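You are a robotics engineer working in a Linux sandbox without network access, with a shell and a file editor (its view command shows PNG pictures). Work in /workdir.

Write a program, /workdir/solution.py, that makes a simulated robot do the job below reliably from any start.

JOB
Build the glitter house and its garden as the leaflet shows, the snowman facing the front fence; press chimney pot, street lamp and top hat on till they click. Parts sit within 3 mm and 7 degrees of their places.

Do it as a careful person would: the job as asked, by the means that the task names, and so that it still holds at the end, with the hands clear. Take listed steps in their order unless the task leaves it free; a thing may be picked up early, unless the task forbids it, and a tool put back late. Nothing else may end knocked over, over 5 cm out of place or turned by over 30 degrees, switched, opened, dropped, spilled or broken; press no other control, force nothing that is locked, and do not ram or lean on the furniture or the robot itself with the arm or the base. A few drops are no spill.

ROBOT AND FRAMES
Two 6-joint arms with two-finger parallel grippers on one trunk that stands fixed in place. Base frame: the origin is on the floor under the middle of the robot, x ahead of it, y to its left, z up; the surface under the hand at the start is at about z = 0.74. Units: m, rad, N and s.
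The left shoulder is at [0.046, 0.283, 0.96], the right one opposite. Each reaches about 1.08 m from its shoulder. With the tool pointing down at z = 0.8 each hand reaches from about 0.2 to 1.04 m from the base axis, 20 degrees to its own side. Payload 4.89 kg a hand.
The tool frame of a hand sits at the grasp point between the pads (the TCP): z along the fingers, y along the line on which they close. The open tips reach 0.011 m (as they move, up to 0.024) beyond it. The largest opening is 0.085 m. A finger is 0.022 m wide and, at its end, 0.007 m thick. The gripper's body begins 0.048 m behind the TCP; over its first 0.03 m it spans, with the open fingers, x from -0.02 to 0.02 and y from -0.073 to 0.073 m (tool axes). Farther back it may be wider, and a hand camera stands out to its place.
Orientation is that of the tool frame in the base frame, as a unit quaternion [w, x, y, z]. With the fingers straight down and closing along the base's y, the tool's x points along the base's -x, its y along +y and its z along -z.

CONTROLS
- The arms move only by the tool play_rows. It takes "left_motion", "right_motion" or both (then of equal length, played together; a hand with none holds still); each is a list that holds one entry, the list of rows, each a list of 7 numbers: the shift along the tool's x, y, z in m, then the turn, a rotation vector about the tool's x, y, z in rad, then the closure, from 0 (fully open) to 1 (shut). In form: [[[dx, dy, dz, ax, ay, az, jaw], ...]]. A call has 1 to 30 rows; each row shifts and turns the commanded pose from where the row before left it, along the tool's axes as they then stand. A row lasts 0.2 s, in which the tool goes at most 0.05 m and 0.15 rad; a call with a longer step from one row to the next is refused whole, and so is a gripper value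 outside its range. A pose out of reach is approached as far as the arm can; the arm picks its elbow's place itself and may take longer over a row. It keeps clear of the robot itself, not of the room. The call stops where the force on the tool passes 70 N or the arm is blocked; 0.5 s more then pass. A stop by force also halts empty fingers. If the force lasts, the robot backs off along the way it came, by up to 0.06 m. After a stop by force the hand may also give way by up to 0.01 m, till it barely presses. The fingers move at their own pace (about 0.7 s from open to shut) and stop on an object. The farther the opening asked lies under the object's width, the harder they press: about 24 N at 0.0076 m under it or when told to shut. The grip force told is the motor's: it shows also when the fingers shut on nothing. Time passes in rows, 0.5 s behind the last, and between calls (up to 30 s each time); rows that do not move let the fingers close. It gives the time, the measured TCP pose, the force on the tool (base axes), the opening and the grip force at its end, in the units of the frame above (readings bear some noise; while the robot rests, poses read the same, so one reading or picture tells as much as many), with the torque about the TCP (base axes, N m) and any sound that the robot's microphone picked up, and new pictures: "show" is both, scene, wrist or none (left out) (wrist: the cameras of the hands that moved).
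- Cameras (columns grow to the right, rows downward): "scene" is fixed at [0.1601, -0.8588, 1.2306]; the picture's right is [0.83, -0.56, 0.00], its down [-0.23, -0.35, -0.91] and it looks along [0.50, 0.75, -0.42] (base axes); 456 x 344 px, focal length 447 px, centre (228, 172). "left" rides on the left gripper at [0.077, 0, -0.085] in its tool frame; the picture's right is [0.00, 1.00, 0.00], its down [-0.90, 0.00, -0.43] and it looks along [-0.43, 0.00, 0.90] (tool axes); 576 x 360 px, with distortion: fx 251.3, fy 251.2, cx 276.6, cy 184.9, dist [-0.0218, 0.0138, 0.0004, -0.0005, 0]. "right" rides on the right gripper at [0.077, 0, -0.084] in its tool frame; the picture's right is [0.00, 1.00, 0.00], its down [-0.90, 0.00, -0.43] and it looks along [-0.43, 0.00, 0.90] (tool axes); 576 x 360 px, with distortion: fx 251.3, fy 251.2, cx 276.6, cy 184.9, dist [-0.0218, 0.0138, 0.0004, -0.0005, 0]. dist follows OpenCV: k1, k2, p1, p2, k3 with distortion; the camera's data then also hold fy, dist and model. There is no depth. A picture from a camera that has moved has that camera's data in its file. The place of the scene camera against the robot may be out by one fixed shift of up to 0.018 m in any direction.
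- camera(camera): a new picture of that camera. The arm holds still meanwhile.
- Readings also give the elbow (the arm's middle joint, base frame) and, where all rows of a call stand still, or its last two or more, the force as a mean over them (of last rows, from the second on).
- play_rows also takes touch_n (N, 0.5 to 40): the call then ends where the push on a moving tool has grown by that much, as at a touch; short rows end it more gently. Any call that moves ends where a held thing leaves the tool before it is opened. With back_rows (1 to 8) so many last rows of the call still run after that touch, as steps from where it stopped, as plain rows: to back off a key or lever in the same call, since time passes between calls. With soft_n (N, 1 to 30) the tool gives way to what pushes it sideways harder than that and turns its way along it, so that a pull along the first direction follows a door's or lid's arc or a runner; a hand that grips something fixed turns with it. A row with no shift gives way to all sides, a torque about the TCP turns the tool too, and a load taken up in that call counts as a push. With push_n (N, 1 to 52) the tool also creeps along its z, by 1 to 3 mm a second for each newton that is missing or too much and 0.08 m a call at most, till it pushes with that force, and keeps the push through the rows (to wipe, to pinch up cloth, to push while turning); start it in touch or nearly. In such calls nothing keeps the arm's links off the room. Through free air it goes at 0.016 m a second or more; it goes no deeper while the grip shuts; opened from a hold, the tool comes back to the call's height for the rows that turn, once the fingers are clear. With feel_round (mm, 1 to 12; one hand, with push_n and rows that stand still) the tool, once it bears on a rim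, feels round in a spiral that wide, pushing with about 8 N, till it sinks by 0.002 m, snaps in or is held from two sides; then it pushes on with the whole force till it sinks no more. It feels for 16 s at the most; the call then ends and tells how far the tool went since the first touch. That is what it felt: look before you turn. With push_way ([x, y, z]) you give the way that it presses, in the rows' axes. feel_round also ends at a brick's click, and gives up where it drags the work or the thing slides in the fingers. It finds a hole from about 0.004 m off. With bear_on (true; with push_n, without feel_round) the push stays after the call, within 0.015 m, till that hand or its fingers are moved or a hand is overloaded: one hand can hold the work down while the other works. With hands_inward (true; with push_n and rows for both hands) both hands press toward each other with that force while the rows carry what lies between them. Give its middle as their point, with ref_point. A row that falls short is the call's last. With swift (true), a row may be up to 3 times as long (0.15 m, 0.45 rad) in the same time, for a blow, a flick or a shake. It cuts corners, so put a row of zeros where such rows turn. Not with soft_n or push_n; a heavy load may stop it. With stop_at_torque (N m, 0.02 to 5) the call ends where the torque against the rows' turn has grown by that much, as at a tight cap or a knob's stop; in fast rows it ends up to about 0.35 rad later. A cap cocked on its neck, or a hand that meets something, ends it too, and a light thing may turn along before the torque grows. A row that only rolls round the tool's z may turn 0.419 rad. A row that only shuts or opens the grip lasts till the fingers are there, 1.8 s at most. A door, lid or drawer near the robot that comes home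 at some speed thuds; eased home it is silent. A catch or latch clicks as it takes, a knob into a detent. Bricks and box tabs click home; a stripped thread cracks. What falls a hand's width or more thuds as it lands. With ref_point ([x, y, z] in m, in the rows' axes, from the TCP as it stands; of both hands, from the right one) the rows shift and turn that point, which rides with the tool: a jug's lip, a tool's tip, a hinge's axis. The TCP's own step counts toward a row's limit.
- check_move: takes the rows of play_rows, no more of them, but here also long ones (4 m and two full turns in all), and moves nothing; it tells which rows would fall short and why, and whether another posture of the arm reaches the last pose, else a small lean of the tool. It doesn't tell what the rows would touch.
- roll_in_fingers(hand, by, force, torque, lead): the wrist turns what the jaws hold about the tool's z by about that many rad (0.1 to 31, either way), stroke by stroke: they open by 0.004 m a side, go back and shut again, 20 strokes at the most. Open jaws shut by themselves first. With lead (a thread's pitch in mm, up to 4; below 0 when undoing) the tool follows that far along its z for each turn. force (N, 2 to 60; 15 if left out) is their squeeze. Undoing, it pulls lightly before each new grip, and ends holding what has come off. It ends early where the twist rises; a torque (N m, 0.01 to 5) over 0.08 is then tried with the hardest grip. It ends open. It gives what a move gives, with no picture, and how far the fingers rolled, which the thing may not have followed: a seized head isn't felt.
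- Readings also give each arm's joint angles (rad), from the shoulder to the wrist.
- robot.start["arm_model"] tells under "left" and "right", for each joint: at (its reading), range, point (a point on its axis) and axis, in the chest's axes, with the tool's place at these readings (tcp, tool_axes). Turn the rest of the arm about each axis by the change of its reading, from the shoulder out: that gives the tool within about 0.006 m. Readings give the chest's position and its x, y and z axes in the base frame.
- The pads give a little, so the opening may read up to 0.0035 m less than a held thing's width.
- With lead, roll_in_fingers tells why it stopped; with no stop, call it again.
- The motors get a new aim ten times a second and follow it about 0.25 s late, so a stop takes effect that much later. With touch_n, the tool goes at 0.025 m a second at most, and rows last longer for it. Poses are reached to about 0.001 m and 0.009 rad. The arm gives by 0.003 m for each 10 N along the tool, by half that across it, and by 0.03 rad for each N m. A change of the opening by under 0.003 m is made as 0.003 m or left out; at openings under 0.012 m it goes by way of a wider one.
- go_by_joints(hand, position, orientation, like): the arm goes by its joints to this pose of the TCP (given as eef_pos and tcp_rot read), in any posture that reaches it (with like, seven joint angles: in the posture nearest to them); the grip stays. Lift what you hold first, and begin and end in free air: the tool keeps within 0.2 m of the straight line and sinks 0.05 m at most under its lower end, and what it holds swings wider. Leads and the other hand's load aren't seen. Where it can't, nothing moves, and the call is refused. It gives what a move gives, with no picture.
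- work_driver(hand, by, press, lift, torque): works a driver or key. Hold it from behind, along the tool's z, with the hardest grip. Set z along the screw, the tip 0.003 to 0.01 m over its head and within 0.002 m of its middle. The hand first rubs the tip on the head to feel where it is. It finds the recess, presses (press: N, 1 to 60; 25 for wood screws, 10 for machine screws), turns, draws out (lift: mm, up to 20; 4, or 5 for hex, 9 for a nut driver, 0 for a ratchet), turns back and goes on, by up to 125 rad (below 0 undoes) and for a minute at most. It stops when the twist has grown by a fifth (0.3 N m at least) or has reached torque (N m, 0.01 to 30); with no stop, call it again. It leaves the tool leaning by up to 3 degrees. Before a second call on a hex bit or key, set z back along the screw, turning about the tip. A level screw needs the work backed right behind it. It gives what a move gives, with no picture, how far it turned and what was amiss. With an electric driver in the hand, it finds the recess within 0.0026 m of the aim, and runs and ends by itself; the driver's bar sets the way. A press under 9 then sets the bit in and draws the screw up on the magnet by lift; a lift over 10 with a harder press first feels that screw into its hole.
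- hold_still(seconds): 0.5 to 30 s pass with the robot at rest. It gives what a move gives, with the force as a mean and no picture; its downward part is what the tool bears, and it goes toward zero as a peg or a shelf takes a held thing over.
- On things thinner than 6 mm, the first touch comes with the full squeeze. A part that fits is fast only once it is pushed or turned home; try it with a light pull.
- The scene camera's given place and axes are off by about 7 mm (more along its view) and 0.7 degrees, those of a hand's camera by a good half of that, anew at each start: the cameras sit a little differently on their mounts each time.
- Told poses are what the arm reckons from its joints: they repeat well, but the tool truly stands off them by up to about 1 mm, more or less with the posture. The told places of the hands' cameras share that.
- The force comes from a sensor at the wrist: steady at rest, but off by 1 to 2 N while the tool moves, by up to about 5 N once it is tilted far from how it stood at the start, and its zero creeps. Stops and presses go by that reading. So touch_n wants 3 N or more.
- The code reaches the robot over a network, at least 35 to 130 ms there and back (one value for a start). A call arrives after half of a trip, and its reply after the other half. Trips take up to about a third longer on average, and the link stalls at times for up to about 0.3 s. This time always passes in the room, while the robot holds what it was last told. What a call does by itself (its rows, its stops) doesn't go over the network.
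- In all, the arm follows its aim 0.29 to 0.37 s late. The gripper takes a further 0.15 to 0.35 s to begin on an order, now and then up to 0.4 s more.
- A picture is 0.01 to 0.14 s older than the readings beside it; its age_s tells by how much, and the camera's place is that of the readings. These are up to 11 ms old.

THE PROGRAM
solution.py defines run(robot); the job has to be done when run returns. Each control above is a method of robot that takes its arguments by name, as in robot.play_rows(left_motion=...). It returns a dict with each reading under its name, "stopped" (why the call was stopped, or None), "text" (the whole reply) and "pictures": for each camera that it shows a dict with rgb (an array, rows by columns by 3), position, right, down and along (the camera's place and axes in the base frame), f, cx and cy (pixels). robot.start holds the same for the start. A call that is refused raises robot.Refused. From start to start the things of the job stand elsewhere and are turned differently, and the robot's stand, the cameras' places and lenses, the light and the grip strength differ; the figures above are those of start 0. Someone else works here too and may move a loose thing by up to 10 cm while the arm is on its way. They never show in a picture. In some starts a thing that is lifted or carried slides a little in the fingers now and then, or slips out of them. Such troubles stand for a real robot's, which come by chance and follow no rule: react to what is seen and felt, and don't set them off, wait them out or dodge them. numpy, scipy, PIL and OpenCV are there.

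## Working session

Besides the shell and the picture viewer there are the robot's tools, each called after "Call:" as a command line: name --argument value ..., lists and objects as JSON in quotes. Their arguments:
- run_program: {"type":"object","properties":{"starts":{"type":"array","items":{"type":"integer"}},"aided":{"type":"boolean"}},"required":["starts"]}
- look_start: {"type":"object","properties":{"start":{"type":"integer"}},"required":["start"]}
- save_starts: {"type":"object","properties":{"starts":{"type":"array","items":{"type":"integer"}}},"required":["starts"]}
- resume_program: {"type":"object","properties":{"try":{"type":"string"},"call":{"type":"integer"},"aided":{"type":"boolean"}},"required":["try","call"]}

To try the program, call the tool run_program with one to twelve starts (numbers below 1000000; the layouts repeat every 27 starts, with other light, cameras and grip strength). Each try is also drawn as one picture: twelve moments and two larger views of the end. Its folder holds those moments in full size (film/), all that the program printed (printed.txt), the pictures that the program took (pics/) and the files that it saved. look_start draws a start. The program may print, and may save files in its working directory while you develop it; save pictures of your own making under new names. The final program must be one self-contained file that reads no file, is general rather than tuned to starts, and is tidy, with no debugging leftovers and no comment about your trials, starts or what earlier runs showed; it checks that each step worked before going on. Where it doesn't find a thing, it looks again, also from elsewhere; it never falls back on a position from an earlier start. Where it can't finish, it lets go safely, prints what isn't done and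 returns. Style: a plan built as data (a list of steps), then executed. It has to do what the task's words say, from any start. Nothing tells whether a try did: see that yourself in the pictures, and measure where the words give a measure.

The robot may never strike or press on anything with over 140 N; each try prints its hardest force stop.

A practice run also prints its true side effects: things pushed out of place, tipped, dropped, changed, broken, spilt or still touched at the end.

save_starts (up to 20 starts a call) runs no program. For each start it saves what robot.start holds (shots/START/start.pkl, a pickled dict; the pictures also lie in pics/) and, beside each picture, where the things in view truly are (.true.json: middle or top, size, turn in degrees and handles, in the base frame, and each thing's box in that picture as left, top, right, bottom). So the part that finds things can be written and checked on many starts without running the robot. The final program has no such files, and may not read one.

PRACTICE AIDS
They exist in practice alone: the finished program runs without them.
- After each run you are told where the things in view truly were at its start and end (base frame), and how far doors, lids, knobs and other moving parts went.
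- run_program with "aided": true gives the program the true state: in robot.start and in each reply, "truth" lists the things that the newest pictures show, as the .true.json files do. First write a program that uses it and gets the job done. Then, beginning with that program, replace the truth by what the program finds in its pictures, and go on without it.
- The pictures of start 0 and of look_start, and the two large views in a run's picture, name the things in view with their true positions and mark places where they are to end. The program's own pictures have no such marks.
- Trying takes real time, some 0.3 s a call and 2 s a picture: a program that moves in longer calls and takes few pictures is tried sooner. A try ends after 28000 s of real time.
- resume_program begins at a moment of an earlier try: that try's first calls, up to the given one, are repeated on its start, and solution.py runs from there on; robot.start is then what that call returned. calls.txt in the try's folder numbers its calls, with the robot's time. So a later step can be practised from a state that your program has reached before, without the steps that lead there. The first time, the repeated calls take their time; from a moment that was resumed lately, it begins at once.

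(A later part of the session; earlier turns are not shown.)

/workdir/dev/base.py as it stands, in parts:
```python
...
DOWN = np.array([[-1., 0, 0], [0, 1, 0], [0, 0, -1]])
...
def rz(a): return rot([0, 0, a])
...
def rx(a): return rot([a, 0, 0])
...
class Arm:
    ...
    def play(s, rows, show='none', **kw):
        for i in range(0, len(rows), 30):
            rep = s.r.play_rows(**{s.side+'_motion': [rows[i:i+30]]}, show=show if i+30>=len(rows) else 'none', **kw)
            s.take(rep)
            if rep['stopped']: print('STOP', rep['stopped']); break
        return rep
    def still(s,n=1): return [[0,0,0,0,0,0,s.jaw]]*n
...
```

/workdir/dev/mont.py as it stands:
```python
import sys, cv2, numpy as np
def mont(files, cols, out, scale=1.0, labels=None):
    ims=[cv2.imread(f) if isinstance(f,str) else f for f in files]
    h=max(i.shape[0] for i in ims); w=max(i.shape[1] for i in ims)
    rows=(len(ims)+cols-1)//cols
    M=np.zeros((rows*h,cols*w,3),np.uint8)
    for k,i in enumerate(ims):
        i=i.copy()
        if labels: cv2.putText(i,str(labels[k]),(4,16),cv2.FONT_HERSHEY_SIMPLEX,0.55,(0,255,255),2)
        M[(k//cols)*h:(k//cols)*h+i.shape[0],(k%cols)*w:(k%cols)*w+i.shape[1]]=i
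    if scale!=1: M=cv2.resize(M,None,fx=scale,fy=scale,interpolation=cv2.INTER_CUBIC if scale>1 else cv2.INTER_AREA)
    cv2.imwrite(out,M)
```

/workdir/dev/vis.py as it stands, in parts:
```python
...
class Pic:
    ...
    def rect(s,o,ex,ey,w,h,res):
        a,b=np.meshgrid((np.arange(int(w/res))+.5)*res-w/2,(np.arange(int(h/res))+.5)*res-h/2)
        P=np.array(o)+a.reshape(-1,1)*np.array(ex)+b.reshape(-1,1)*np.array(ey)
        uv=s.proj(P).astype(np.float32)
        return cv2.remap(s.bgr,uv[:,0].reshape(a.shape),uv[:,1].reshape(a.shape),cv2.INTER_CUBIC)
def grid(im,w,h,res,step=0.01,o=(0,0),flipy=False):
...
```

Call:
run_program --starts '[0]'

```text
start 0: the program ran to its end; ended at 199 s after 151 calls; force stops 0; side effects: none; picture: runs/006_start0/film.png
truly, at the start (base frame, m): side wall middle [0.736, 0.205, 0.778], turned -90.0 degrees; side wall middle [0.666, 0.205, 0.778], turned -90.0 degrees; back gable middle [0.736, 0.112, 0.798], turned -90.0 degrees; door gable middle [0.666, 0.112, 0.798], turned -90.0 degrees; garden gate middle [0.596, 0.112, 0.772], turned -90.0 degrees; picket fence middle [0.596, 0.205, 0.769], turned -90.0 degrees; picket fence middle [0.596, 0.29, 0.769], turned -90.0 degrees; picket fence middle [0.666, 0.29, 0.769], turned -90.0 degrees; picket fence middle [0.736, 0.29, 0.769], turned -90.0 degrees; small glitter tree middle [0.534, -0.44, 0.777], turned -29.0 degrees; small glitter tree middle [0.733, -0.536, 0.768], turned -26.0 degrees; tall glitter tree middle [0.792, -0.415, 0.767], turned -75.0 degrees; battery tea light middle [0.604, -0.28, 0.769], turned 149.0 degrees; glitter roof middle [0.708, -0.322, 0.788], turned -90.0 degrees; snowman middle [0.601, -0.36, 0.778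], turned -90.0 degrees; chimney pot middle [0.773, -0.374, 0.748], turned 173.0 degrees
truly, at the end (base frame, m): side wall middle [0.736, 0.205, 0.778], turned -90.0 degrees; side wall middle [0.666, 0.205, 0.778], turned -90.0 degrees; back gable middle [0.736, 0.112, 0.798], turned -90.0 degrees; door gable middle [0.666, 0.106, 0.802], turned -90.0 degrees; garden gate middle [0.596, 0.112, 0.772], turned -90.0 degrees; picket fence middle [0.596, 0.205, 0.769], turned -90.0 degrees; picket fence middle [0.596, 0.29, 0.769], turned -90.0 degrees; picket fence middle [0.666, 0.29, 0.769], turned -90.0 degrees; picket fence middle [0.736, 0.29, 0.769], turned -90.0 degrees; small glitter tree middle [0.534, -0.44, 0.777], turned -29.0 degrees; small glitter tree middle [0.733, -0.536, 0.768], turned -26.0 degrees; tall glitter tree middle [0.792, -0.415, 0.767], turned -75.0 degrees; battery tea light middle [0.604, -0.28, 0.769], turned 149.0 degrees; glitter roof middle [0.708, -0.322, 0.788], turned -90.0 degrees; snowman middle [0.601, -0.36, 0.778], turned -90.0 degrees; chimney pot middle [0.773, -0.374, 0.748], turned 173.0 degrees
 got
l t 105.5 want [0.666  0.2048 0.8144] err [ 0.2 -0.2  2.8] rot [ 0.24  0.24 -0.16] F [0.  0.1 0.3]
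stopped in row 7 (left hand): the force on the tool changed by as much as was asked; the commanded pose now lies on the row's line, as far along as the tool got
l t 114.5 want [0.666 0.112 0.84 ] err [-0.1 -0.4 -0.5] rot [-0.32  0.16 -0.16] F [0.4 0.3 0.5]
grip 1 0.0047 21.0
l t 117.9 want [0.6659 0.1116 0.8595] err [0.3 0.2 0.6] rot [ 0.08 -0.24 -0.08] F [ 0.2  0.4 -0.5]
l t 133.4 want [0.6659 0.1116 0.8545] err [ 0.3  0.6 -0.4] rot [ 0.08 -0.08 -0.16] F [ 0.3  0.1 -0.1]
STOP stopped in row 3 (left hand): the force on the tool changed by as much as was asked; the commanded pose now lies on the row's line, as far along as the tool got
l t 134.5 want [0.6659 0.1116 0.8365] err [ 0.3  0.4 17.4] rot [ 0.   -0.16 -0.16] F [ 0.6 -0.1 -0.2]
stopped in row 3 (left hand): the force on the tool changed by as much as was asked; the commanded pose now lies on the row's line, as far along as the tool got
l t 144.1 want [0.596 0.112 0.798] err [-0.3  0.4  0.4] rot [ 0.24 -0.08 -0.32] F [-0.5 -0.6  0.1]
grip 1 0.0047 21.6
l t 147.4 want [0.5957 0.1124 0.8183] err [ 0.2 -0.1 -1. ] rot [-0.08  0.24  0.16] F [ 0.1  0.  -0.4]
l t 163.3 want [0.5957 0.1124 0.8133] err [-0.2 -0.3 -0.2] rot [ 0.   -0.16 -0.16] F [ 0.3  0.3 -0.1]
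STOP stopped in row 5 (left hand): the force on the tool changed by as much as was asked; the commanded pose now lies on the row's line, as far along as the tool got
l t 164.8 want [0.5957 0.1124 0.7953] err [ 0.2 -0.3 10.9] rot [-0.41  0.08  0.32] F [ 0.5 -0.1  0.3]
stopped in row 5 (left hand): the force on the tool changed by as much as was asked; the commanded pose now lies on the row's line, as far along as the tool got
l t 174.9 want [0.596 0.29  0.795] err [ 0.2 -0.9  0.1] rot [-0.24 -0.24 -0.08] F [-0.2  0.3  0.2]
grip 1 0.0047 21.9
l t 178.3 want [0.5962 0.2891 0.8151] err [ 0.1  0.1 -0.5] rot [ 0.16  0.16 -0.16] F [-0.1  0.  -0.2]
l t 193.8 want [0.5962 0.2891 0.8101] err [-0.3 -0.2 -0.1] rot [ 0.  0. -0.] F [ 0.6 -0.7  0.5]
STOP stopped in row 6 (left hand): the force on the tool changed by as much as was asked; the commanded pose now lies on the row's line, as far along as the tool got
l t 195.8 want [0.5962 0.2891 0.7921] err [-0.3 -0.5  3.2] rot [ 0.  0. -0.] F [ 1.3 -0.1  0.6]
stopped in row 6 (left hand): the force on the tool changed by as much as was asked; the commanded pose now lies on the row's line, as far along as the tool got
```

```bash
cd /workdir; head -48 runs/006_start0/printed.txt | cut -c1-150; python3 -c "
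import sys,glob; sys.path.insert(0,'dev')
from mont import *
d='runs/006_start0/'
ns=['hand_side','hand_front','hand_front_shut','wall_face','gable_face','gate_face','fence_face','wall_edge','fence_edge','own_shut','wall_own1','fence_own2']
mont([d+n+'.png' for n in ns],3,'v/a.png',1,ns)
"
```

```text
l t 22.7 want [0.666 0.205 0.9  ] err [ 0.5  0.4 -0.1] rot [-0.24  0.08 -0.16] F [0.  0.1 0.1]
still 23.7 [ 0.6  0.5 -0.3] [-0.08  0.08 -0.16]
still 24.8 [ 0.6  0.5 -0.3] [-0.08  0.08 -0.16]
still 25.9 [ 0.6  0.5 -0.3] [-0.08  0.08 -0.16]
x+.2 26.7 [ 0.6  0.5 -0.3] [-0.08  0.08 -0.16]
x+.2 27.6 [ 0.6  0.5 -0.3] [-0.08  0.08 -0.16]
x+.2 28.4 [ 0.6  0.5 -0.3] [-0.08  0.08 -0.16]
x+.2 29.3 [ 0.6  0.5 -0.3] [-0.08  0.08 -0.16]
x+.2 30.1 [ 0.2  1.9 -0.2] [-0.08  0.08 -0.16]
x+.2 31.0 [ 0.1  1.8 -0.2] [-0.08  0.08 -0.16]
x+.2 31.8 [ 0.1  1.8 -0.3] [-0.08  0.08 -0.16]
x+.2 32.7 [ 0.1  1.8 -0.2] [-0.08  0.08 -0.16]
x-.4 33.5 [ 0.1  1.8 -0.2] [-0.08  0.08 -0.16]
x-.4 34.4 [ 0.1  1.8 -0.2] [-0.08  0.08 -0.16]
x-.4 35.2 [-0.2  0.9 -0.2] [-0.08  0.08 -0.16]
x-.4 36.1 [ 0.5  0.4 -0.5] [-0.08  0.08 -0.16]
yz+.3 37.0 [ 0.5  0.5 -0.4] [-0.08  0.08 -0.16]
yz+.3 37.8 [ 0.6  0.5 -1.2] [-0.08  0.08 -0.16]
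yz+.3 38.7 [ 0.6  0.5 -1.2] [-0.08  0.08 -0.16]
yz+.3 39.5 [ 1.3 -0.3 -1.5] [-0.08  0.08 -0.16]
rx.11deg 40.4 [ 1.3 -0.3 -1.4] [-0.08  0.08 -0.16]
rx.11deg 41.2 [ 1.3 -0.3 -1.4] [-0.08  0.08 -0.16]
rx.11deg 42.1 [ 1.3 -0.3 -1.4] [-0.08  0.08 -0.16]
rx.11deg 42.9 [ 1.3 -0.3 -1.4] [-0.08  0.08 -0.16]
fix 44.0 [-0.2  0.7 -0.2] [0.16 0.49 0.32]
fix 45.0 [0.5 0.  0.1] [-0.08  0.08 -0.16]
fix 46.1 [0.5 0.  0.1] [-0.08  0.08 -0.16]
fix 47.1 [-1.3 -0.3  0.1] [ 0.   -0.65  0.32]
r t 55.7 want [ 0.408 -0.072  0.923] err [ 15.4 -82.3  28.1] rot [-23.21  23.    -0.14] F [ 0.8 -0.1 -0.1]
grip 1 0.0 18.9
grip 0.5 0.0428 0.0
grip 0.2 0.0688 0.1
grip 0.7 0.0253 0.1
grip 0.8 0.0173 0.0
grip 0.9 0.0088 0.0
grip 0.7 0.0255 0.1
r t 78.2 want [0.5423 0.0623 0.923 ] err [-19.  -37.    5.8] rot [-6.01  2.86  0.4 ] F [-0.1 -0.1 -0.7]
l t 84.7 want [0.666 0.205 0.817] err [ 0.  -0.2  0.2] rot [-0.    0.49 -0.  ] F [0.4 0.1 0. ]
grip 1 0.0047 21.7
l t 88.1 want [0.666  0.2048 0.8374] err [-0.5  0.  -0.2] rot [-0.24 -0.08 -0.  ] F [-0.1  0.4 -0.6]
l t 103.2 want [0.666  0.2048 0.8324] err [0.6 0.3 0.5] rot [ 0.24  0.24 -0.16] F [0.1 0.  0.3]
STOP stopped in row 7 (left hand): the force on the tool changed by as much as was asked; the commanded pose now lies on the row's line, as far along 
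l t 105.5 want [0.666  0.2048 0.8144] err [ 0.2 -0.2  2.8] rot [ 0.24  0.24 -0.16] F [0.  0.1 0.3]
stopped in row 7 (left hand): the force on the tool changed by as much as was asked; the commanded pose now lies on the row's line, as far along as th
l t 114.5 want [0.666 0.112 0.84 ] err [-0.1 -0.4 -0.5] rot [-0.32  0.16 -0.16] F [0.4 0.3 0.5]
grip 1 0.0047 21.0
l t 117.9 want [0.6659 0.1116 0.8595] err [0.3 0.2 0.6] rot [ 0.08 -0.24 -0.08] F [ 0.2  0.4 -0.5]
l t 133.4 want [0.6659 0.1116 0.8545] err [ 0.3  0.6 -0.4] rot [ 0.08 -0.08 -0.16] F [ 0.3  0.1 -0.1]
```

View /workdir/v/a.png

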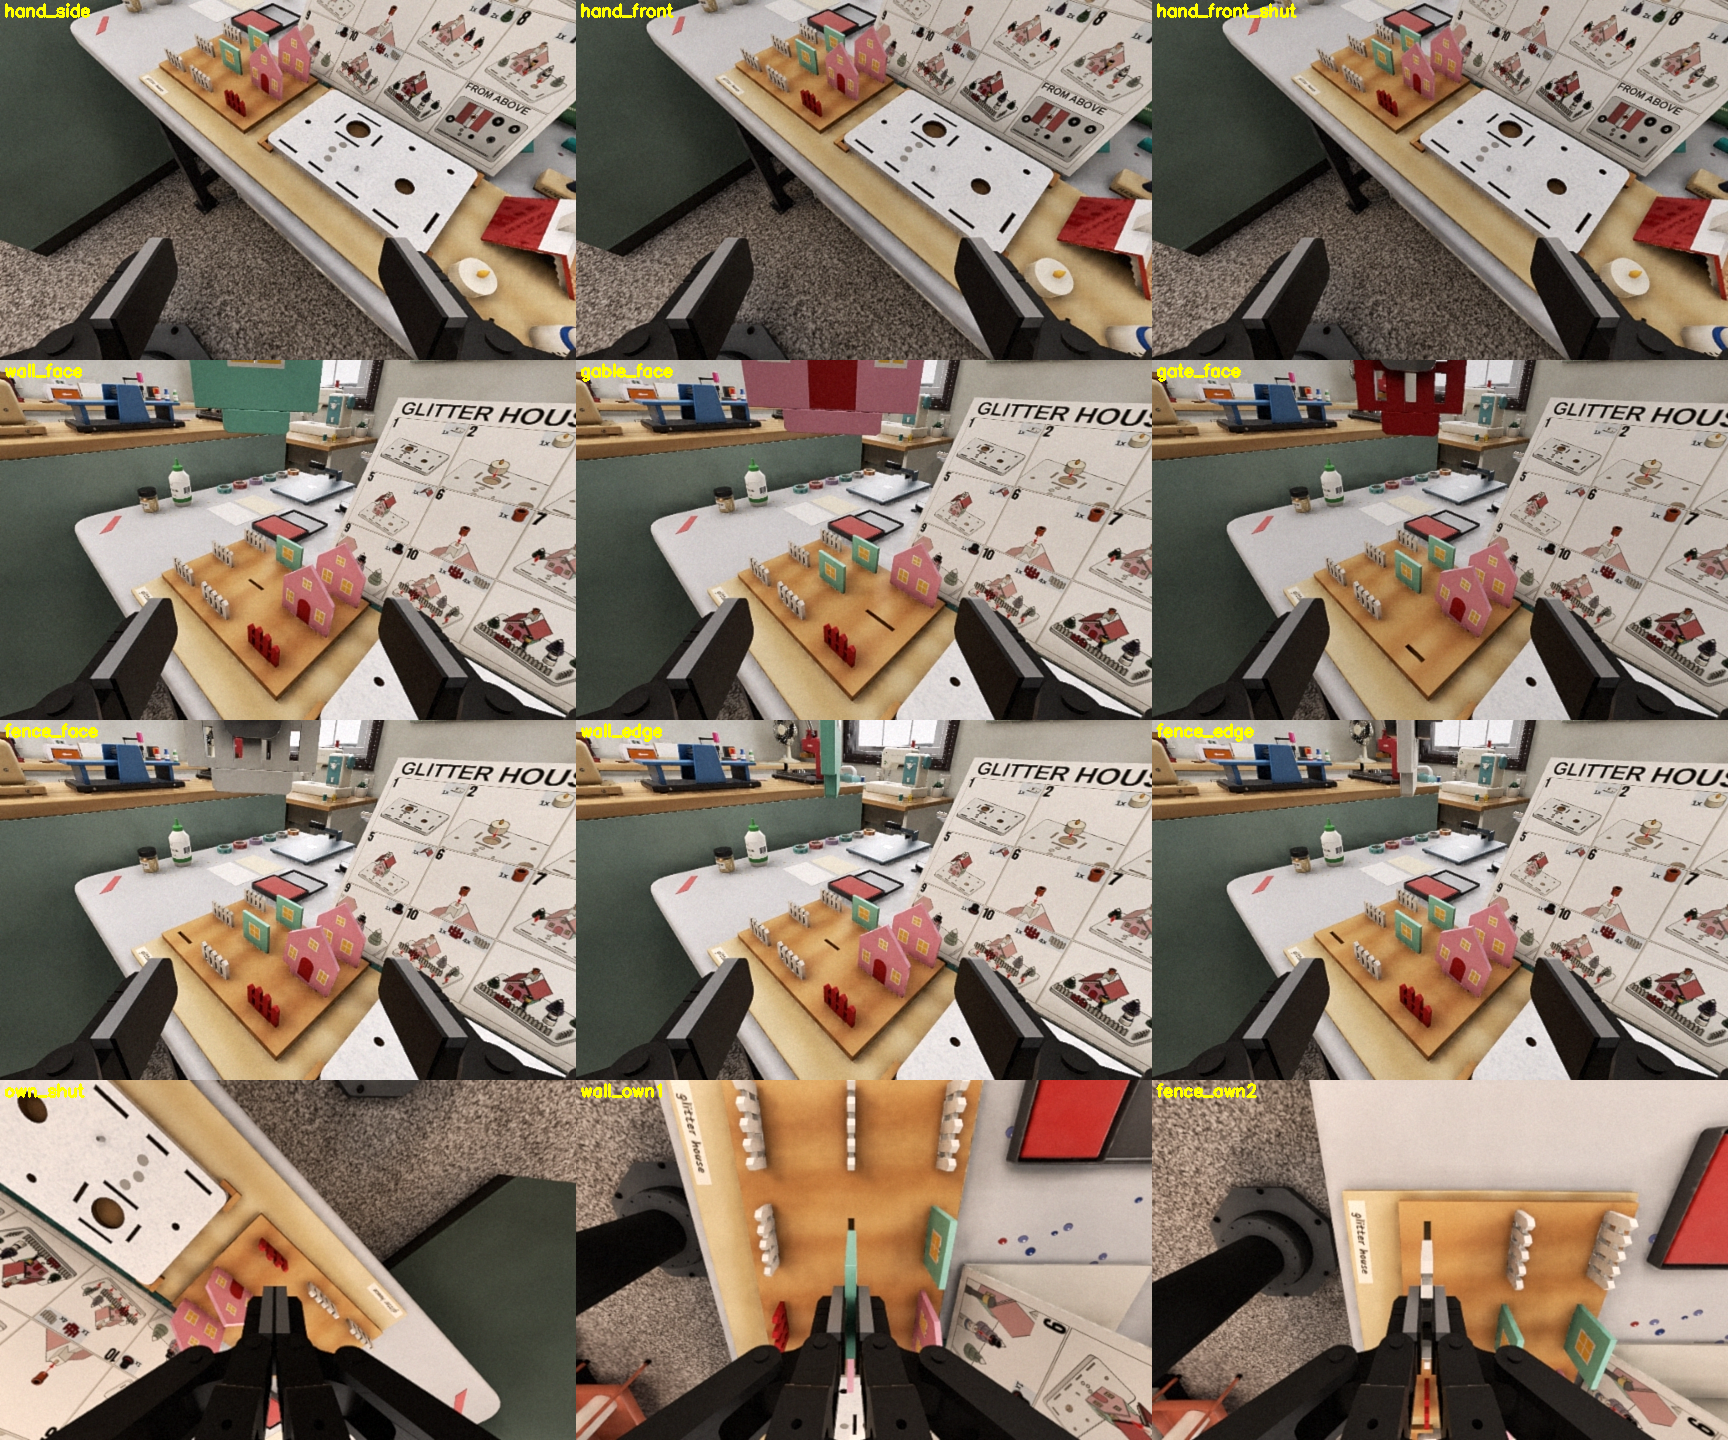

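```bash
cd /workdir; cat > dev/m2.py <<'E'
import sys; sys.path.insert(0,'dev')
from vis import *; from mont import mont
c=np.load('dev/corr0R.npy'); d='runs/006_start0/'
ims=[]
for n in ('wall_face','gable_face','gate_face','fence_face','wall_edge'):
    p=Pic(d+n+'.png',c); t=np.array(p.j['rep']['left_eef_pos']); z={'wall':.817,'gabl':.84,'gate':.798,'fenc':.795}[n[:4]]
    o=t-[0,0,z-0.749]+[0,0,0.012]; w=0.08 if 'face' in n else 0.02
    ims.append(grid(p.rect(o,np.array([1,-1,0])/2**.5,[0,0,-1],w,0.036,0.0001),w,0.036,0.0001,0.005,(0,0.012),True))
a=np.vstack([np.hstack(ims[:2]+[ims[4]]),np.hstack(ims[2:4]+[ims[4]*0])])
b=np.hstack([cv2.resize(cv2.imread(d+f'gable_own{k}.png')[60:300,200:350],None,fx=2,fy=2) for k in range(3)])
mont([a,b],1,'v/a.png')
im=cv2.imread('v/a.png'); cv2.imwrite('v/a.png',im[:1200])
E
python3 dev/m2.py
cat dev/base.py > solution.py; cat >> solution.py <<'E'
def run(robot):
    L = Arm(robot, 'left')
    log=[]
    def go(p,R,step=0.045,tag='',**kw):
        rows=L.rows(np.array(p),R,step,p0=L.cp,R0=L.cR); L.play(rows+L.still(2),**kw); L.cp,L.cR=np.array(p),R
        print(tag,L.rep['time'],'cmd',((L.cp-P0)*1000).round(1),'err',((L.p-L.cp)*1000).round(1),(Rot.from_matrix(L.R@R.T).as_rotvec()/D).round(2),L.rep['left_joint angles'])
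    T=rz(-90*D)@DOWN; P0=np.array([0.66,0.0,0.9])
    go(P0,T)
    for i in range(1,13): go(P0+[0,0.0003*i,0],T,tag='y')
    for i in range(11,0,-1): go(P0+[0,0.0003*i,0],T,tag='-y')
    for i in range(1,9): go(P0+[0.0004*i,0,0],T,tag='x')
    go(P0,T)
    for i in range(1,7): go(P0+[0,0,-0.002*i],T,tag='z')
    for i in range(3): go(P0+[0,0,0.02],T,tag='up'); go(P0,T,0.002,tag='slow dn')
    for i in range(3): go(P0+[0,0,0.02],T,tag='up'); go(P0,T,0.02,tag='fast dn')
    for i in range(1,8): go(P0,rx(0.002*i)@T,tag='rx')
    for i in range(3): go(P0+[0.05,0.03*i,0.03],rz(0.3)@T,tag='away'); go(P0,T,0.02,tag='back')
E
```

```text
Traceback (most recent call last):
  File "/workdir/dev/m2.py", line 6, in <module>
    p=Pic(d+n+'.png',c); t=np.array(p.j['rep']['left_eef_pos']); z={'wall':.817,'gabl':.84,'gate':.798,'fenc':.795}[n[:4]]
                                    ~~~~~~~~~~^^^^^^^^^^^^^^^^
KeyError: 'left_eef_pos'
```

View /workdir/v/a.png

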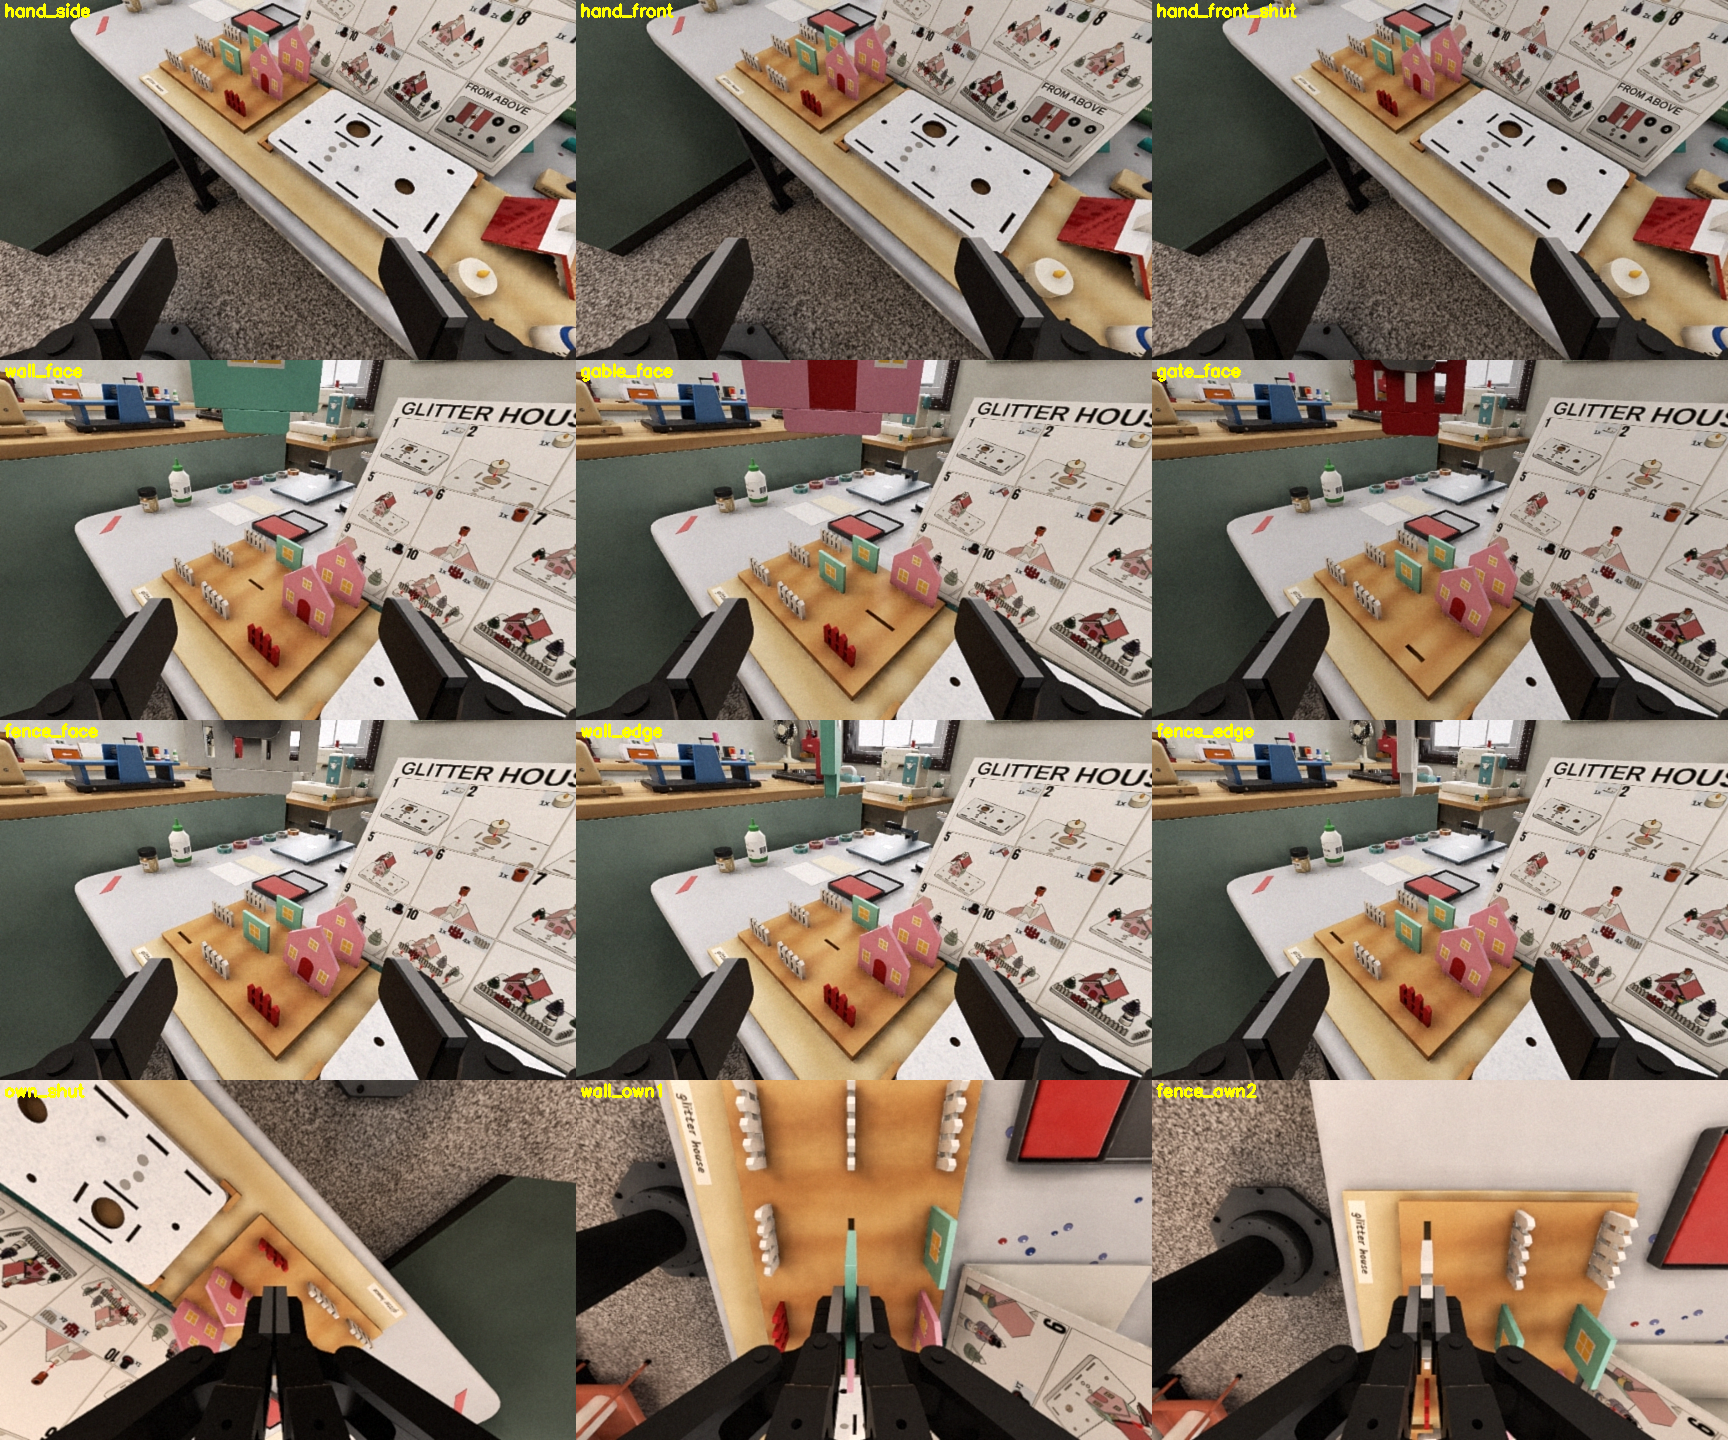

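Call:
run_program --starts '[0]' --aided true

```text
start 0: the program ran to its end; ended at 93 s after 64 calls; force stops 0; side effects: none; picture: runs/007_start0/film.png
truly, at the start (base frame, m): side wall middle [0.736, 0.205, 0.778], turned -90.0 degrees; side wall middle [0.666, 0.205, 0.778], turned -90.0 degrees; back gable middle [0.736, 0.112, 0.798], turned -90.0 degrees; door gable middle [0.666, 0.112, 0.798], turned -90.0 degrees; garden gate middle [0.596, 0.112, 0.772], turned -90.0 degrees; picket fence middle [0.596, 0.205, 0.769], turned -90.0 degrees; picket fence middle [0.596, 0.29, 0.769], turned -90.0 degrees; picket fence middle [0.666, 0.29, 0.769], turned -90.0 degrees; picket fence middle [0.736, 0.29, 0.769], turned -90.0 degrees; small glitter tree middle [0.534, -0.44, 0.777], turned -29.0 degrees; small glitter tree middle [0.733, -0.536, 0.768], turned -26.0 degrees; tall glitter tree middle [0.792, -0.415, 0.767], turned -75.0 degrees; battery tea light middle [0.604, -0.28, 0.769], turned 149.0 degrees; glitter roof middle [0.708, -0.322, 0.788], turned -90.0 degrees; snowman middle [0.601, -0.36, 0.778], turned -90.0 degrees; chimney pot middle [0.773, -0.374, 0.748], turned 173.0 degrees
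truly, at the end (base frame, m): side wall middle [0.736, 0.205, 0.778], turned -90.0 degrees; side wall middle [0.666, 0.205, 0.778], turned -90.0 degrees; back gable middle [0.736, 0.112, 0.798], turned -90.0 degrees; door gable middle [0.666, 0.112, 0.798], turned -90.0 degrees; garden gate middle [0.596, 0.112, 0.772], turned -90.0 degrees; picket fence middle [0.596, 0.205, 0.769], turned -90.0 degrees; picket fence middle [0.596, 0.29, 0.769], turned -90.0 degrees; picket fence middle [0.666, 0.29, 0.769], turned -90.0 degrees; picket fence middle [0.736, 0.29, 0.769], turned -90.0 degrees; small glitter tree middle [0.534, -0.44, 0.777], turned -29.0 degrees; small glitter tree middle [0.733, -0.536, 0.768], turned -26.0 degrees; tall glitter tree middle [0.792, -0.415, 0.767], turned -75.0 degrees; battery tea light middle [0.604, -0.28, 0.769], turned 149.0 degrees; glitter roof middle [0.708, -0.322, 0.788], turned -90.0 degrees; snowman middle [0.601, -0.36, 0.778], turned -90.0 degrees; chimney pot middle [0.773, -0.374, 0.748], turned 173.0 degrees
.141]
slow dn 60.3 cmd [0. 0. 0.] err [-0.1  0.6  0.5] [-0.08  0.08  0.16] [0.426, 0.656, 0.0, 1.318, 1.974, 1.569, -1.141]
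up 61.6 cmd [ 0.  0. 20.] err [0.  0.6 1.1] [-0.08  0.08  0.16] [0.426, 0.637, 0.0, 1.293, 1.93, 1.569, -1.141]
slow dn 64.9 cmd [0. 0. 0.] err [0.  0.7 1.1] [-0.08  0.08  0.16] [0.426, 0.656, 0.0, 1.318, 1.972, 1.569, -1.141]
up 66.1 cmd [ 0.  0. 20.] err [-0.2  0.8  0.9] [-0.08  0.08  0.16] [0.426, 0.637, 0.0, 1.295, 1.93, 1.569, -1.141]
fast dn 67.6 cmd [0. 0. 0.] err [-0.2  0.7  1.1] [-0.08  0.08  0.16] [0.426, 0.654, 0.0, 1.319, 1.972, 1.569, -1.141]
up 68.8 cmd [ 0.  0. 20.] err [-0.1  0.8  1. ] [-0.08  0.08  0.16] [0.426, 0.637, 0.0, 1.295, 1.93, 1.569, -1.141]
fast dn 70.3 cmd [0. 0. 0.] err [-0.3  0.6  1. ] [-0.08  0.08  0.16] [0.426, 0.654, 0.0, 1.319, 1.972, 1.569, -1.141]
up 71.5 cmd [ 0.  0. 20.] err [0.5 0.2 1.5] [-0.08  0.08  0.16] [0.426, 0.639, 0.0, 1.292, 1.929, 1.569, -1.141]
fast dn 73.0 cmd [0. 0. 0.] err [0.1 0.5 0.8] [-0.08  0.08  0.16] [0.426, 0.656, 0.0, 1.318, 1.972, 1.569, -1.141]
rx 74.2 cmd [0. 0. 0.] err [0.  0.5 0.9] [-0.2   0.08  0.16] [0.426, 0.656, 0.0, 1.318, 1.972, 1.569, -1.141]
rx 75.5 cmd [0. 0. 0.] err [0.  0.5 0.9] [-0.31  0.08  0.16] [0.426, 0.656, 0.0, 1.318, 1.972, 1.569, -1.141]
rx 76.8 cmd [0. 0. 0.] err [0.  0.4 0.9] [-0.02 -0.16  0.16] [0.428, 0.656, 0.0, 1.318, 1.974, 1.578, -1.14]
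rx 78.0 cmd [0. 0. 0.] err [0.  0.4 0.9] [-0.13 -0.16  0.16] [0.428, 0.656, 0.0, 1.318, 1.974, 1.578, -1.14]
rx 79.3 cmd [0. 0. 0.] err [0.  0.4 0.9] [-0.25 -0.16  0.16] [0.428, 0.656, 0.0, 1.318, 1.974, 1.578, -1.14]
rx 80.5 cmd [0. 0. 0.] err [0.  0.4 0.9] [-0.04  0.32  0.16] [0.429, 0.661, 0.0, 1.307, 1.96, 1.58, -1.138]
rx 81.8 cmd [0. 0. 0.] err [0.1 0.4 0.9] [-0.15  0.16  0.16] [0.429, 0.661, 0.0, 1.307, 1.96, 1.58, -1.138]
away 83.4 cmd [50.  0. 30.] err [-0.   0.4  0.9] [-0.02  0.16 -0.04] [0.398, 0.733, 0.0, 1.103, 1.834, 1.569, -0.873]
back 85.1 cmd [0. 0. 0.] err [0.3 0.6 1.4] [-0.    0.16  0.08] [0.426, 0.656, 0.0, 1.314, 1.969, 1.569, -1.143]
away 86.9 cmd [50. 30. 30.] err [-0.2  0.7  0.6] [-0.02  0.16 -0.04] [0.361, 0.691, 0.0, 1.175, 1.864, 1.569, -0.909]
back 88.8 cmd [0. 0. 0.] err [-0.1  0.1  1.5] [-0.    0.16 -0.  ] [0.426, 0.656, 0.0, 1.314, 1.969, 1.571, -1.145]
away 90.5 cmd [50. 60. 30.] err [-0.1  0.6  1.1] [-0.18  0.14 -0.2 ] [0.323, 0.654, 0.0, 1.237, 1.89, 1.569, -0.951]
back 92.5 cmd [0. 0. 0.] err [-0.6  0.2  0.9] [0.08 0.24 0.08] [0.428, 0.656, 0.0, 1.316, 1.969, 1.571, -1.143]
```

```bash
cd /workdir; cat $(ls -d runs/*/ | tail -1)printed.txt | tr -s ' ' | cut -c1-130
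```

```text
 3.6 cmd [0. 0. 0.] err [0.4 0.6 0. ] [-0.08 0.08 0.16] [0.424, 0.658, 0.0, 1.318, 1.974, 1.569, -1.143]
y 4.9 cmd [0. 0.3 0. ] err [0.4 0.4 0.1] [-0.08 0.08 0.16] [0.424, 0.658, 0.0, 1.318, 1.974, 1.569, -1.143]
y 6.2 cmd [0. 0.6 0. ] err [0.4 0.1 0.1] [-0.08 0.08 0.16] [0.424, 0.658, 0.0, 1.318, 1.974, 1.569, -1.143]
y 7.4 cmd [0. 0.9 0. ] err [ 0.4 -0.2 0.1] [-0.08 0.08 0.16] [0.424, 0.658, 0.0, 1.318, 1.974, 1.569, -1.143]
y 8.7 cmd [0. 1.2 0. ] err [0.2 0.8 0.2] [-0.08 0.08 0.16] [0.424, 0.654, 0.0, 1.321, 1.976, 1.569, -1.143]
y 9.9 cmd [0. 1.5 0. ] err [0.2 0.5 0.2] [-0.08 0.08 0.16] [0.424, 0.654, 0.0, 1.321, 1.976, 1.569, -1.143]
y 11.2 cmd [0. 1.8 0. ] err [0.2 0.2 0.2] [-0.08 0.08 0.16] [0.424, 0.654, 0.0, 1.321, 1.976, 1.569, -1.143]
y 12.5 cmd [0. 2.1 0. ] err [ 0.2 -0.1 0.2] [-0.08 0.08 0.16] [0.424, 0.654, 0.0, 1.321, 1.976, 1.569, -1.143]
y 13.7 cmd [0. 2.4 0. ] err [-0.1 1.3 0.4] [-0.08 0.08 0.16] [0.422, 0.653, 0.0, 1.325, 1.977, 1.569, -1.145]
y 15.0 cmd [0. 2.7 0. ] err [-0.2 1. 0.3] [-0.08 0.08 0.16] [0.422, 0.653, 0.0, 1.325, 1.977, 1.569, -1.145]
y 16.2 cmd [0. 3. 0.] err [-0.2 0.7 0.3] [-0.08 0.08 0.16] [0.422, 0.653, 0.0, 1.325, 1.977, 1.569, -1.145]
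y 17.5 cmd [0. 3.3 0. ] err [-0.2 0.4 0.3] [-0.08 0.08 0.16] [0.422, 0.653, 0.0, 1.325, 1.977, 1.569, -1.145]
y 18.7 cmd [0. 3.6 0. ] err [0.3 0.8 0.5] [-0.08 0.08 0.16] [0.421, 0.653, 0.0, 1.325, 1.976, 1.569, -1.147]
-y 20.0 cmd [0. 3.3 0. ] err [0.3 1.1 0.5] [-0.08 0.08 0.16] [0.421, 0.653, 0.0, 1.325, 1.976, 1.569, -1.147]
-y 21.2 cmd [0. 3. 0.] err [-0.1 0.6 0.5] [-0.08 0.08 0.16] [0.422, 0.653, 0.0, 1.325, 1.976, 1.569, -1.145]
-y 22.5 cmd [0. 2.7 0. ] err [-0.1 0.9 0.5] [-0.08 0.08 0.16] [0.422, 0.653, 0.0, 1.325, 1.976, 1.569, -1.145]
-y 23.7 cmd [0. 2.4 0. ] err [-0.1 1.2 0.5] [-0.08 0.08 0.16] [0.422, 0.653, 0.0, 1.325, 1.976, 1.569, -1.145]
-y 25.0 cmd [0. 2.1 0. ] err [ 0.2 -0.1 0.3] [-0.08 0.08 0.16] [0.424, 0.654, 0.0, 1.321, 1.974, 1.569, -1.143]
-y 26.2 cmd [0. 1.8 0. ] err [0.2 0.2 0.4] [-0.08 0.08 0.16] [0.424, 0.654, 0.0, 1.321, 1.976, 1.569, -1.143]
-y 27.5 cmd [0. 1.5 0. ] err [0.2 0.5 0.4] [-0.08 0.08 0.16] [0.424, 0.654, 0.0, 1.321, 1.976, 1.569, -1.143]
-y 28.7 cmd [0. 1.2 0. ] err [0.2 0.8 0.4] [-0.08 0.08 0.16] [0.424, 0.654, 0.0, 1.321, 1.974, 1.569, -1.143]
-y 30.0 cmd [0. 0.9 0. ] err [0.2 1.1 0.4] [-0.08 0.08 0.16] [0.424, 0.654, 0.0, 1.321, 1.976, 1.569, -1.143]
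-y 31.2 cmd [0. 0.6 0. ] err [-0.4 0.6 0.4] [-0.08 0.08 0.16] [0.424, 0.654, 0.0, 1.321, 1.974, 1.569, -1.143]
-y 32.5 cmd [0. 0.3 0. ] err [0.5 0.4 0.2] [-0.08 0.08 0.16] [0.424, 0.658, 0.0, 1.318, 1.974, 1.569, -1.141]
x 33.8 cmd [0.4 0. 0. ] err [0.1 0.7 0.3] [-0.08 0.08 0.16] [0.424, 0.658, 0.0, 1.318, 1.974, 1.569, -1.141]
x 35.0 cmd [0.8 0. 0. ] err [-0.3 0.7 0.2] [-0.08 0.08 0.16] [0.424, 0.658, 0.0, 1.318, 1.974, 1.569, -1.141]
x 36.3 cmd [1.2 0. 0. ] err [-0.1 0. 0.4] [-0.08 0.08 0.16] [0.426, 0.66, 0.0, 1.312, 1.972, 1.569, -1.141]
x 37.5 cmd [1.6 0. 0. ] err [0.2 0.9 0.4] [-0.08 0.08 0.16] [0.424, 0.66, 0.0, 1.312, 1.972, 1.569, -1.143]
x 38.8 cmd [2. 0. 0.] err [-0.3 0.9 0.3] [-0.08 0.08 0.16] [0.424, 0.66, 0.0, 1.312, 1.972, 1.569, -1.143]
x 40.0 cmd [2.4 0. 0. ] err [0.2 0.3 0.3] [-0.08 0.08 0.16] [0.424, 0.661, 0.0, 1.309, 1.97, 1.569, -1.143]
x 41.3 cmd [2.8 0. 0. ] err [-0.2 0.4 0.3] [-0.08 0.08 0.16] [0.424, 0.661, 0.0, 1.309, 1.97, 1.569, -1.143]
x 42.5 cmd [3.2 0. 0. ] err [-0.6 0.3 0.3] [-0.08 0.08 0.16] [0.424, 0.661, 0.0, 1.309, 1.97, 1.569, -1.143]
 43.8 cmd [0. 0. 0.] err [0.3 0.8 0.2] [-0.08 0.08 0.16] [0.426, 0.658, 0.0, 1.318, 1.974, 1.569, -1.141]
z 45.0 cmd [ 0. 0. -2.] err [0.4 0.6 0.2] [-0.08 0.08 0.16] [0.426, 0.66, 0.0, 1.319, 1.977, 1.569, -1.141]
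z 46.3 cmd [ 0. 0. -4.] err [0.2 0.6 0.4] [-0.08 0.08 0.16] [0.426, 0.661, 0.0, 1.321, 1.981, 1.569, -1.141]
z 47.6 cmd [ 0. 0. -6.] err [0.2 0.7 0.3] [-0.08 0.08 0.16] [0.426, 0.663, 0.0, 1.325, 1.986, 1.569, -1.141]
z 48.8 cmd [ 0. 0. -8.] err [0.3 0.6 0.4] [-0.08 0.08 0.16] [0.426, 0.665, 0.0, 1.326, 1.99, 1.569, -1.141]
z 50.0 cmd [ 0. 0. -10.] err [0.3 0.7 0.3] [-0.08 0.08 0.16] [0.426, 0.667, 0.0, 1.328, 1.995, 1.569, -1.141]
z 51.3 cmd [ 0. 0. -12.] err [0.3 0.7 0.2] [-0.08 0.08 0.16] [0.426, 0.668, 0.0, 1.33, 1.998, 1.569, -1.141]
up 52.6 cmd [ 0. 0. 20.] err [0.1 0.8 0.5] [-0.08 0.08 0.16] [0.424, 0.639, 0.0, 1.295, 1.932, 1.569, -1.143]
slow dn 55.8 cmd [0. 0. 0.] err [-0.1 0.9 0.6] [-0.08 0.08 0.16] [0.426, 0.656, 0.0, 1.318, 1.974, 1.569, -1.141]
up 57.1 cmd [ 0. 0. 20.] err [0. 0.7 0.7] [-0.08 0.08 0.16] [0.426, 0.639, 0.0, 1.293, 1.93, 1.569, -1.141]
slow dn 60.3 cmd [0. 0. 0.] err [-0.1 0.6 0.5] [-0.08 0.08 0.16] [0.426, 0.656, 0.0, 1.318, 1.974, 1.569, -1.141]
up 61.6 cmd [ 0. 0. 20.] err [0. 0.6 1.1] [-0.08 0.08 0.16] [0.426, 0.637, 0.0, 1.293, 1.93, 1.569, -1.141]
slow dn 64.9 cmd [0. 0. 0.] err [0. 0.7 1.1] [-0.08 0.08 0.16] [0.426, 0.656, 0.0, 1.318, 1.972, 1.569, -1.141]
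up 66.1 cmd [ 0. 0. 20.] err [-0.2 0.8 0.9] [-0.08 0.08 0.16] [0.426, 0.637, 0.0, 1.295, 1.93, 1.569, -1.141]
fast dn 67.6 cmd [0. 0. 0.] err [-0.2 0.7 1.1] [-0.08 0.08 0.16] [0.426, 0.654, 0.0, 1.319, 1.972, 1.569, -1.141]
up 68.8 cmd [ 0. 0. 20.] err [-0.1 0.8 1. ] [-0.08 0.08 0.16] [0.426, 0.637, 0.0, 1.295, 1.93, 1.569, -1.141]
fast dn 70.3 cmd [0. 0. 0.] err [-0.3 0.6 1. ] [-0.08 0.08 0.16] [0.426, 0.654, 0.0, 1.319, 1.972, 1.569, -1.141]
up 71.5 cmd [ 0. 0. 20.] err [0.5 0.2 1.5] [-0.08 0.08 0.16] [0.426, 0.639, 0.0, 1.292, 1.929, 1.569, -1.141]
fast dn 73.0 cmd [0. 0. 0.] err [0.1 0.5 0.8] [-0.08 0.08 0.16] [0.426, 0.656, 0.0, 1.318, 1.972, 1.569, -1.141]
rx 74.2 cmd [0. 0. 0.] err [0. 0.5 0.9] [-0.2 0.08 0.16] [0.426, 0.656, 0.0, 1.318, 1.972, 1.569, -1.141]
rx 75.5 cmd [0. 0. 0.] err [0. 0.5 0.9] [-0.31 0.08 0.16] [0.426, 0.656, 0.0, 1.318, 1.972, 1.569, -1.141]
rx 76.8 cmd [0. 0. 0.] err [0. 0.4 0.9] [-0.02 -0.16 0.16] [0.428, 0.656, 0.0, 1.318, 1.974, 1.578, -1.14]
rx 78.0 cmd [0. 0. 0.] err [0. 0.4 0.9] [-0.13 -0.16 0.16] [0.428, 0.656, 0.0, 1.318, 1.974, 1.578, -1.14]
rx 79.3 cmd [0. 0. 0.] err [0. 0.4 0.9] [-0.25 -0.16 0.16] [0.428, 0.656, 0.0, 1.318, 1.974, 1.578, -1.14]
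rx 80.5 cmd [0. 0. 0.] err [0. 0.4 0.9] [-0.04 0.32 0.16] [0.429, 0.661, 0.0, 1.307, 1.96, 1.58, -1.138]
rx 81.8 cmd [0. 0. 0.] err [0.1 0.4 0.9] [-0.15 0.16 0.16] [0.429, 0.661, 0.0, 1.307, 1.96, 1.58, -1.138]
away 83.4 cmd [50. 0. 30.] err [-0. 0.4 0.9] [-0.02 0.16 -0.04] [0.398, 0.733, 0.0, 1.103, 1.834, 1.569, -0.873]
back 85.1 cmd [0. 0. 0.] err [0.3 0.6 1.4] [-0. 0.16 0.08] [0.426, 0.656, 0.0, 1.314, 1.969, 1.569, -1.143]
away 86.9 cmd [50. 30. 30.] err [-0.2 0.7 0.6] [-0.02 0.16 -0.04] [0.361, 0.691, 0.0, 1.175, 1.864, 1.569, -0.909]
back 88.8 cmd [0. 0. 0.] err [-0.1 0.1 1.5] [-0. 0.16 -0. ] [0.426, 0.656, 0.0, 1.314, 1.969, 1.571, -1.145]
away 90.5 cmd [50. 60. 30.] err [-0.1 0.6 1.1] [-0.18 0.14 -0.2 ] [0.323, 0.654, 0.0, 1.237, 1.89, 1.569, -0.951]
back 92.5 cmd [0. 0. 0.] err [-0.6 0.2 0.9] [0.08 0.24 0.08] [0.428, 0.656, 0.0, 1.316, 1.969, 1.571, -1.143]
```

```bash
cd /workdir; sed -i "s/t=np.array(p.j\['rep'\]\['left_eef_pos'\]); //; s/o=t-\[0,0,z-0.749\]+\[0,0,0.012\]/o=np.array([0.56,0.08,1.0-0.011+0.012])/" dev/m2.py; sed -i 's/0.036,0.0001/0.03,0.000125/g' dev/m2.py; sed -i 's/cv2.imwrite(.v\/a.png.,im\[:1200\])/cv2.imwrite("v\/a.png",im[:960])/' dev/m2.py; python3 dev/m2.py; python3 -c "
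import json; print(json.load(open('runs/006_start0/wall_face.json')))"
```

```text
{'position': [0.4684, -0.0259, 1.0136], 'right': [0.7114, -0.7016, 0.0388], 'down': [-0.3465, -0.3983, -0.8492], 'along': [0.6113, 0.5907, -0.5266], 'f': 251.3, 'cx': 276.6, 'cy': 184.9, 'fy': 251.2, 'dist': [-0.0218, 0.0138, 0.0004, -0.0005, 0.0], 'model': 'radial', 'age_s': 0.037, 'rep': {'stopped': None, 'taken': ''}}
```

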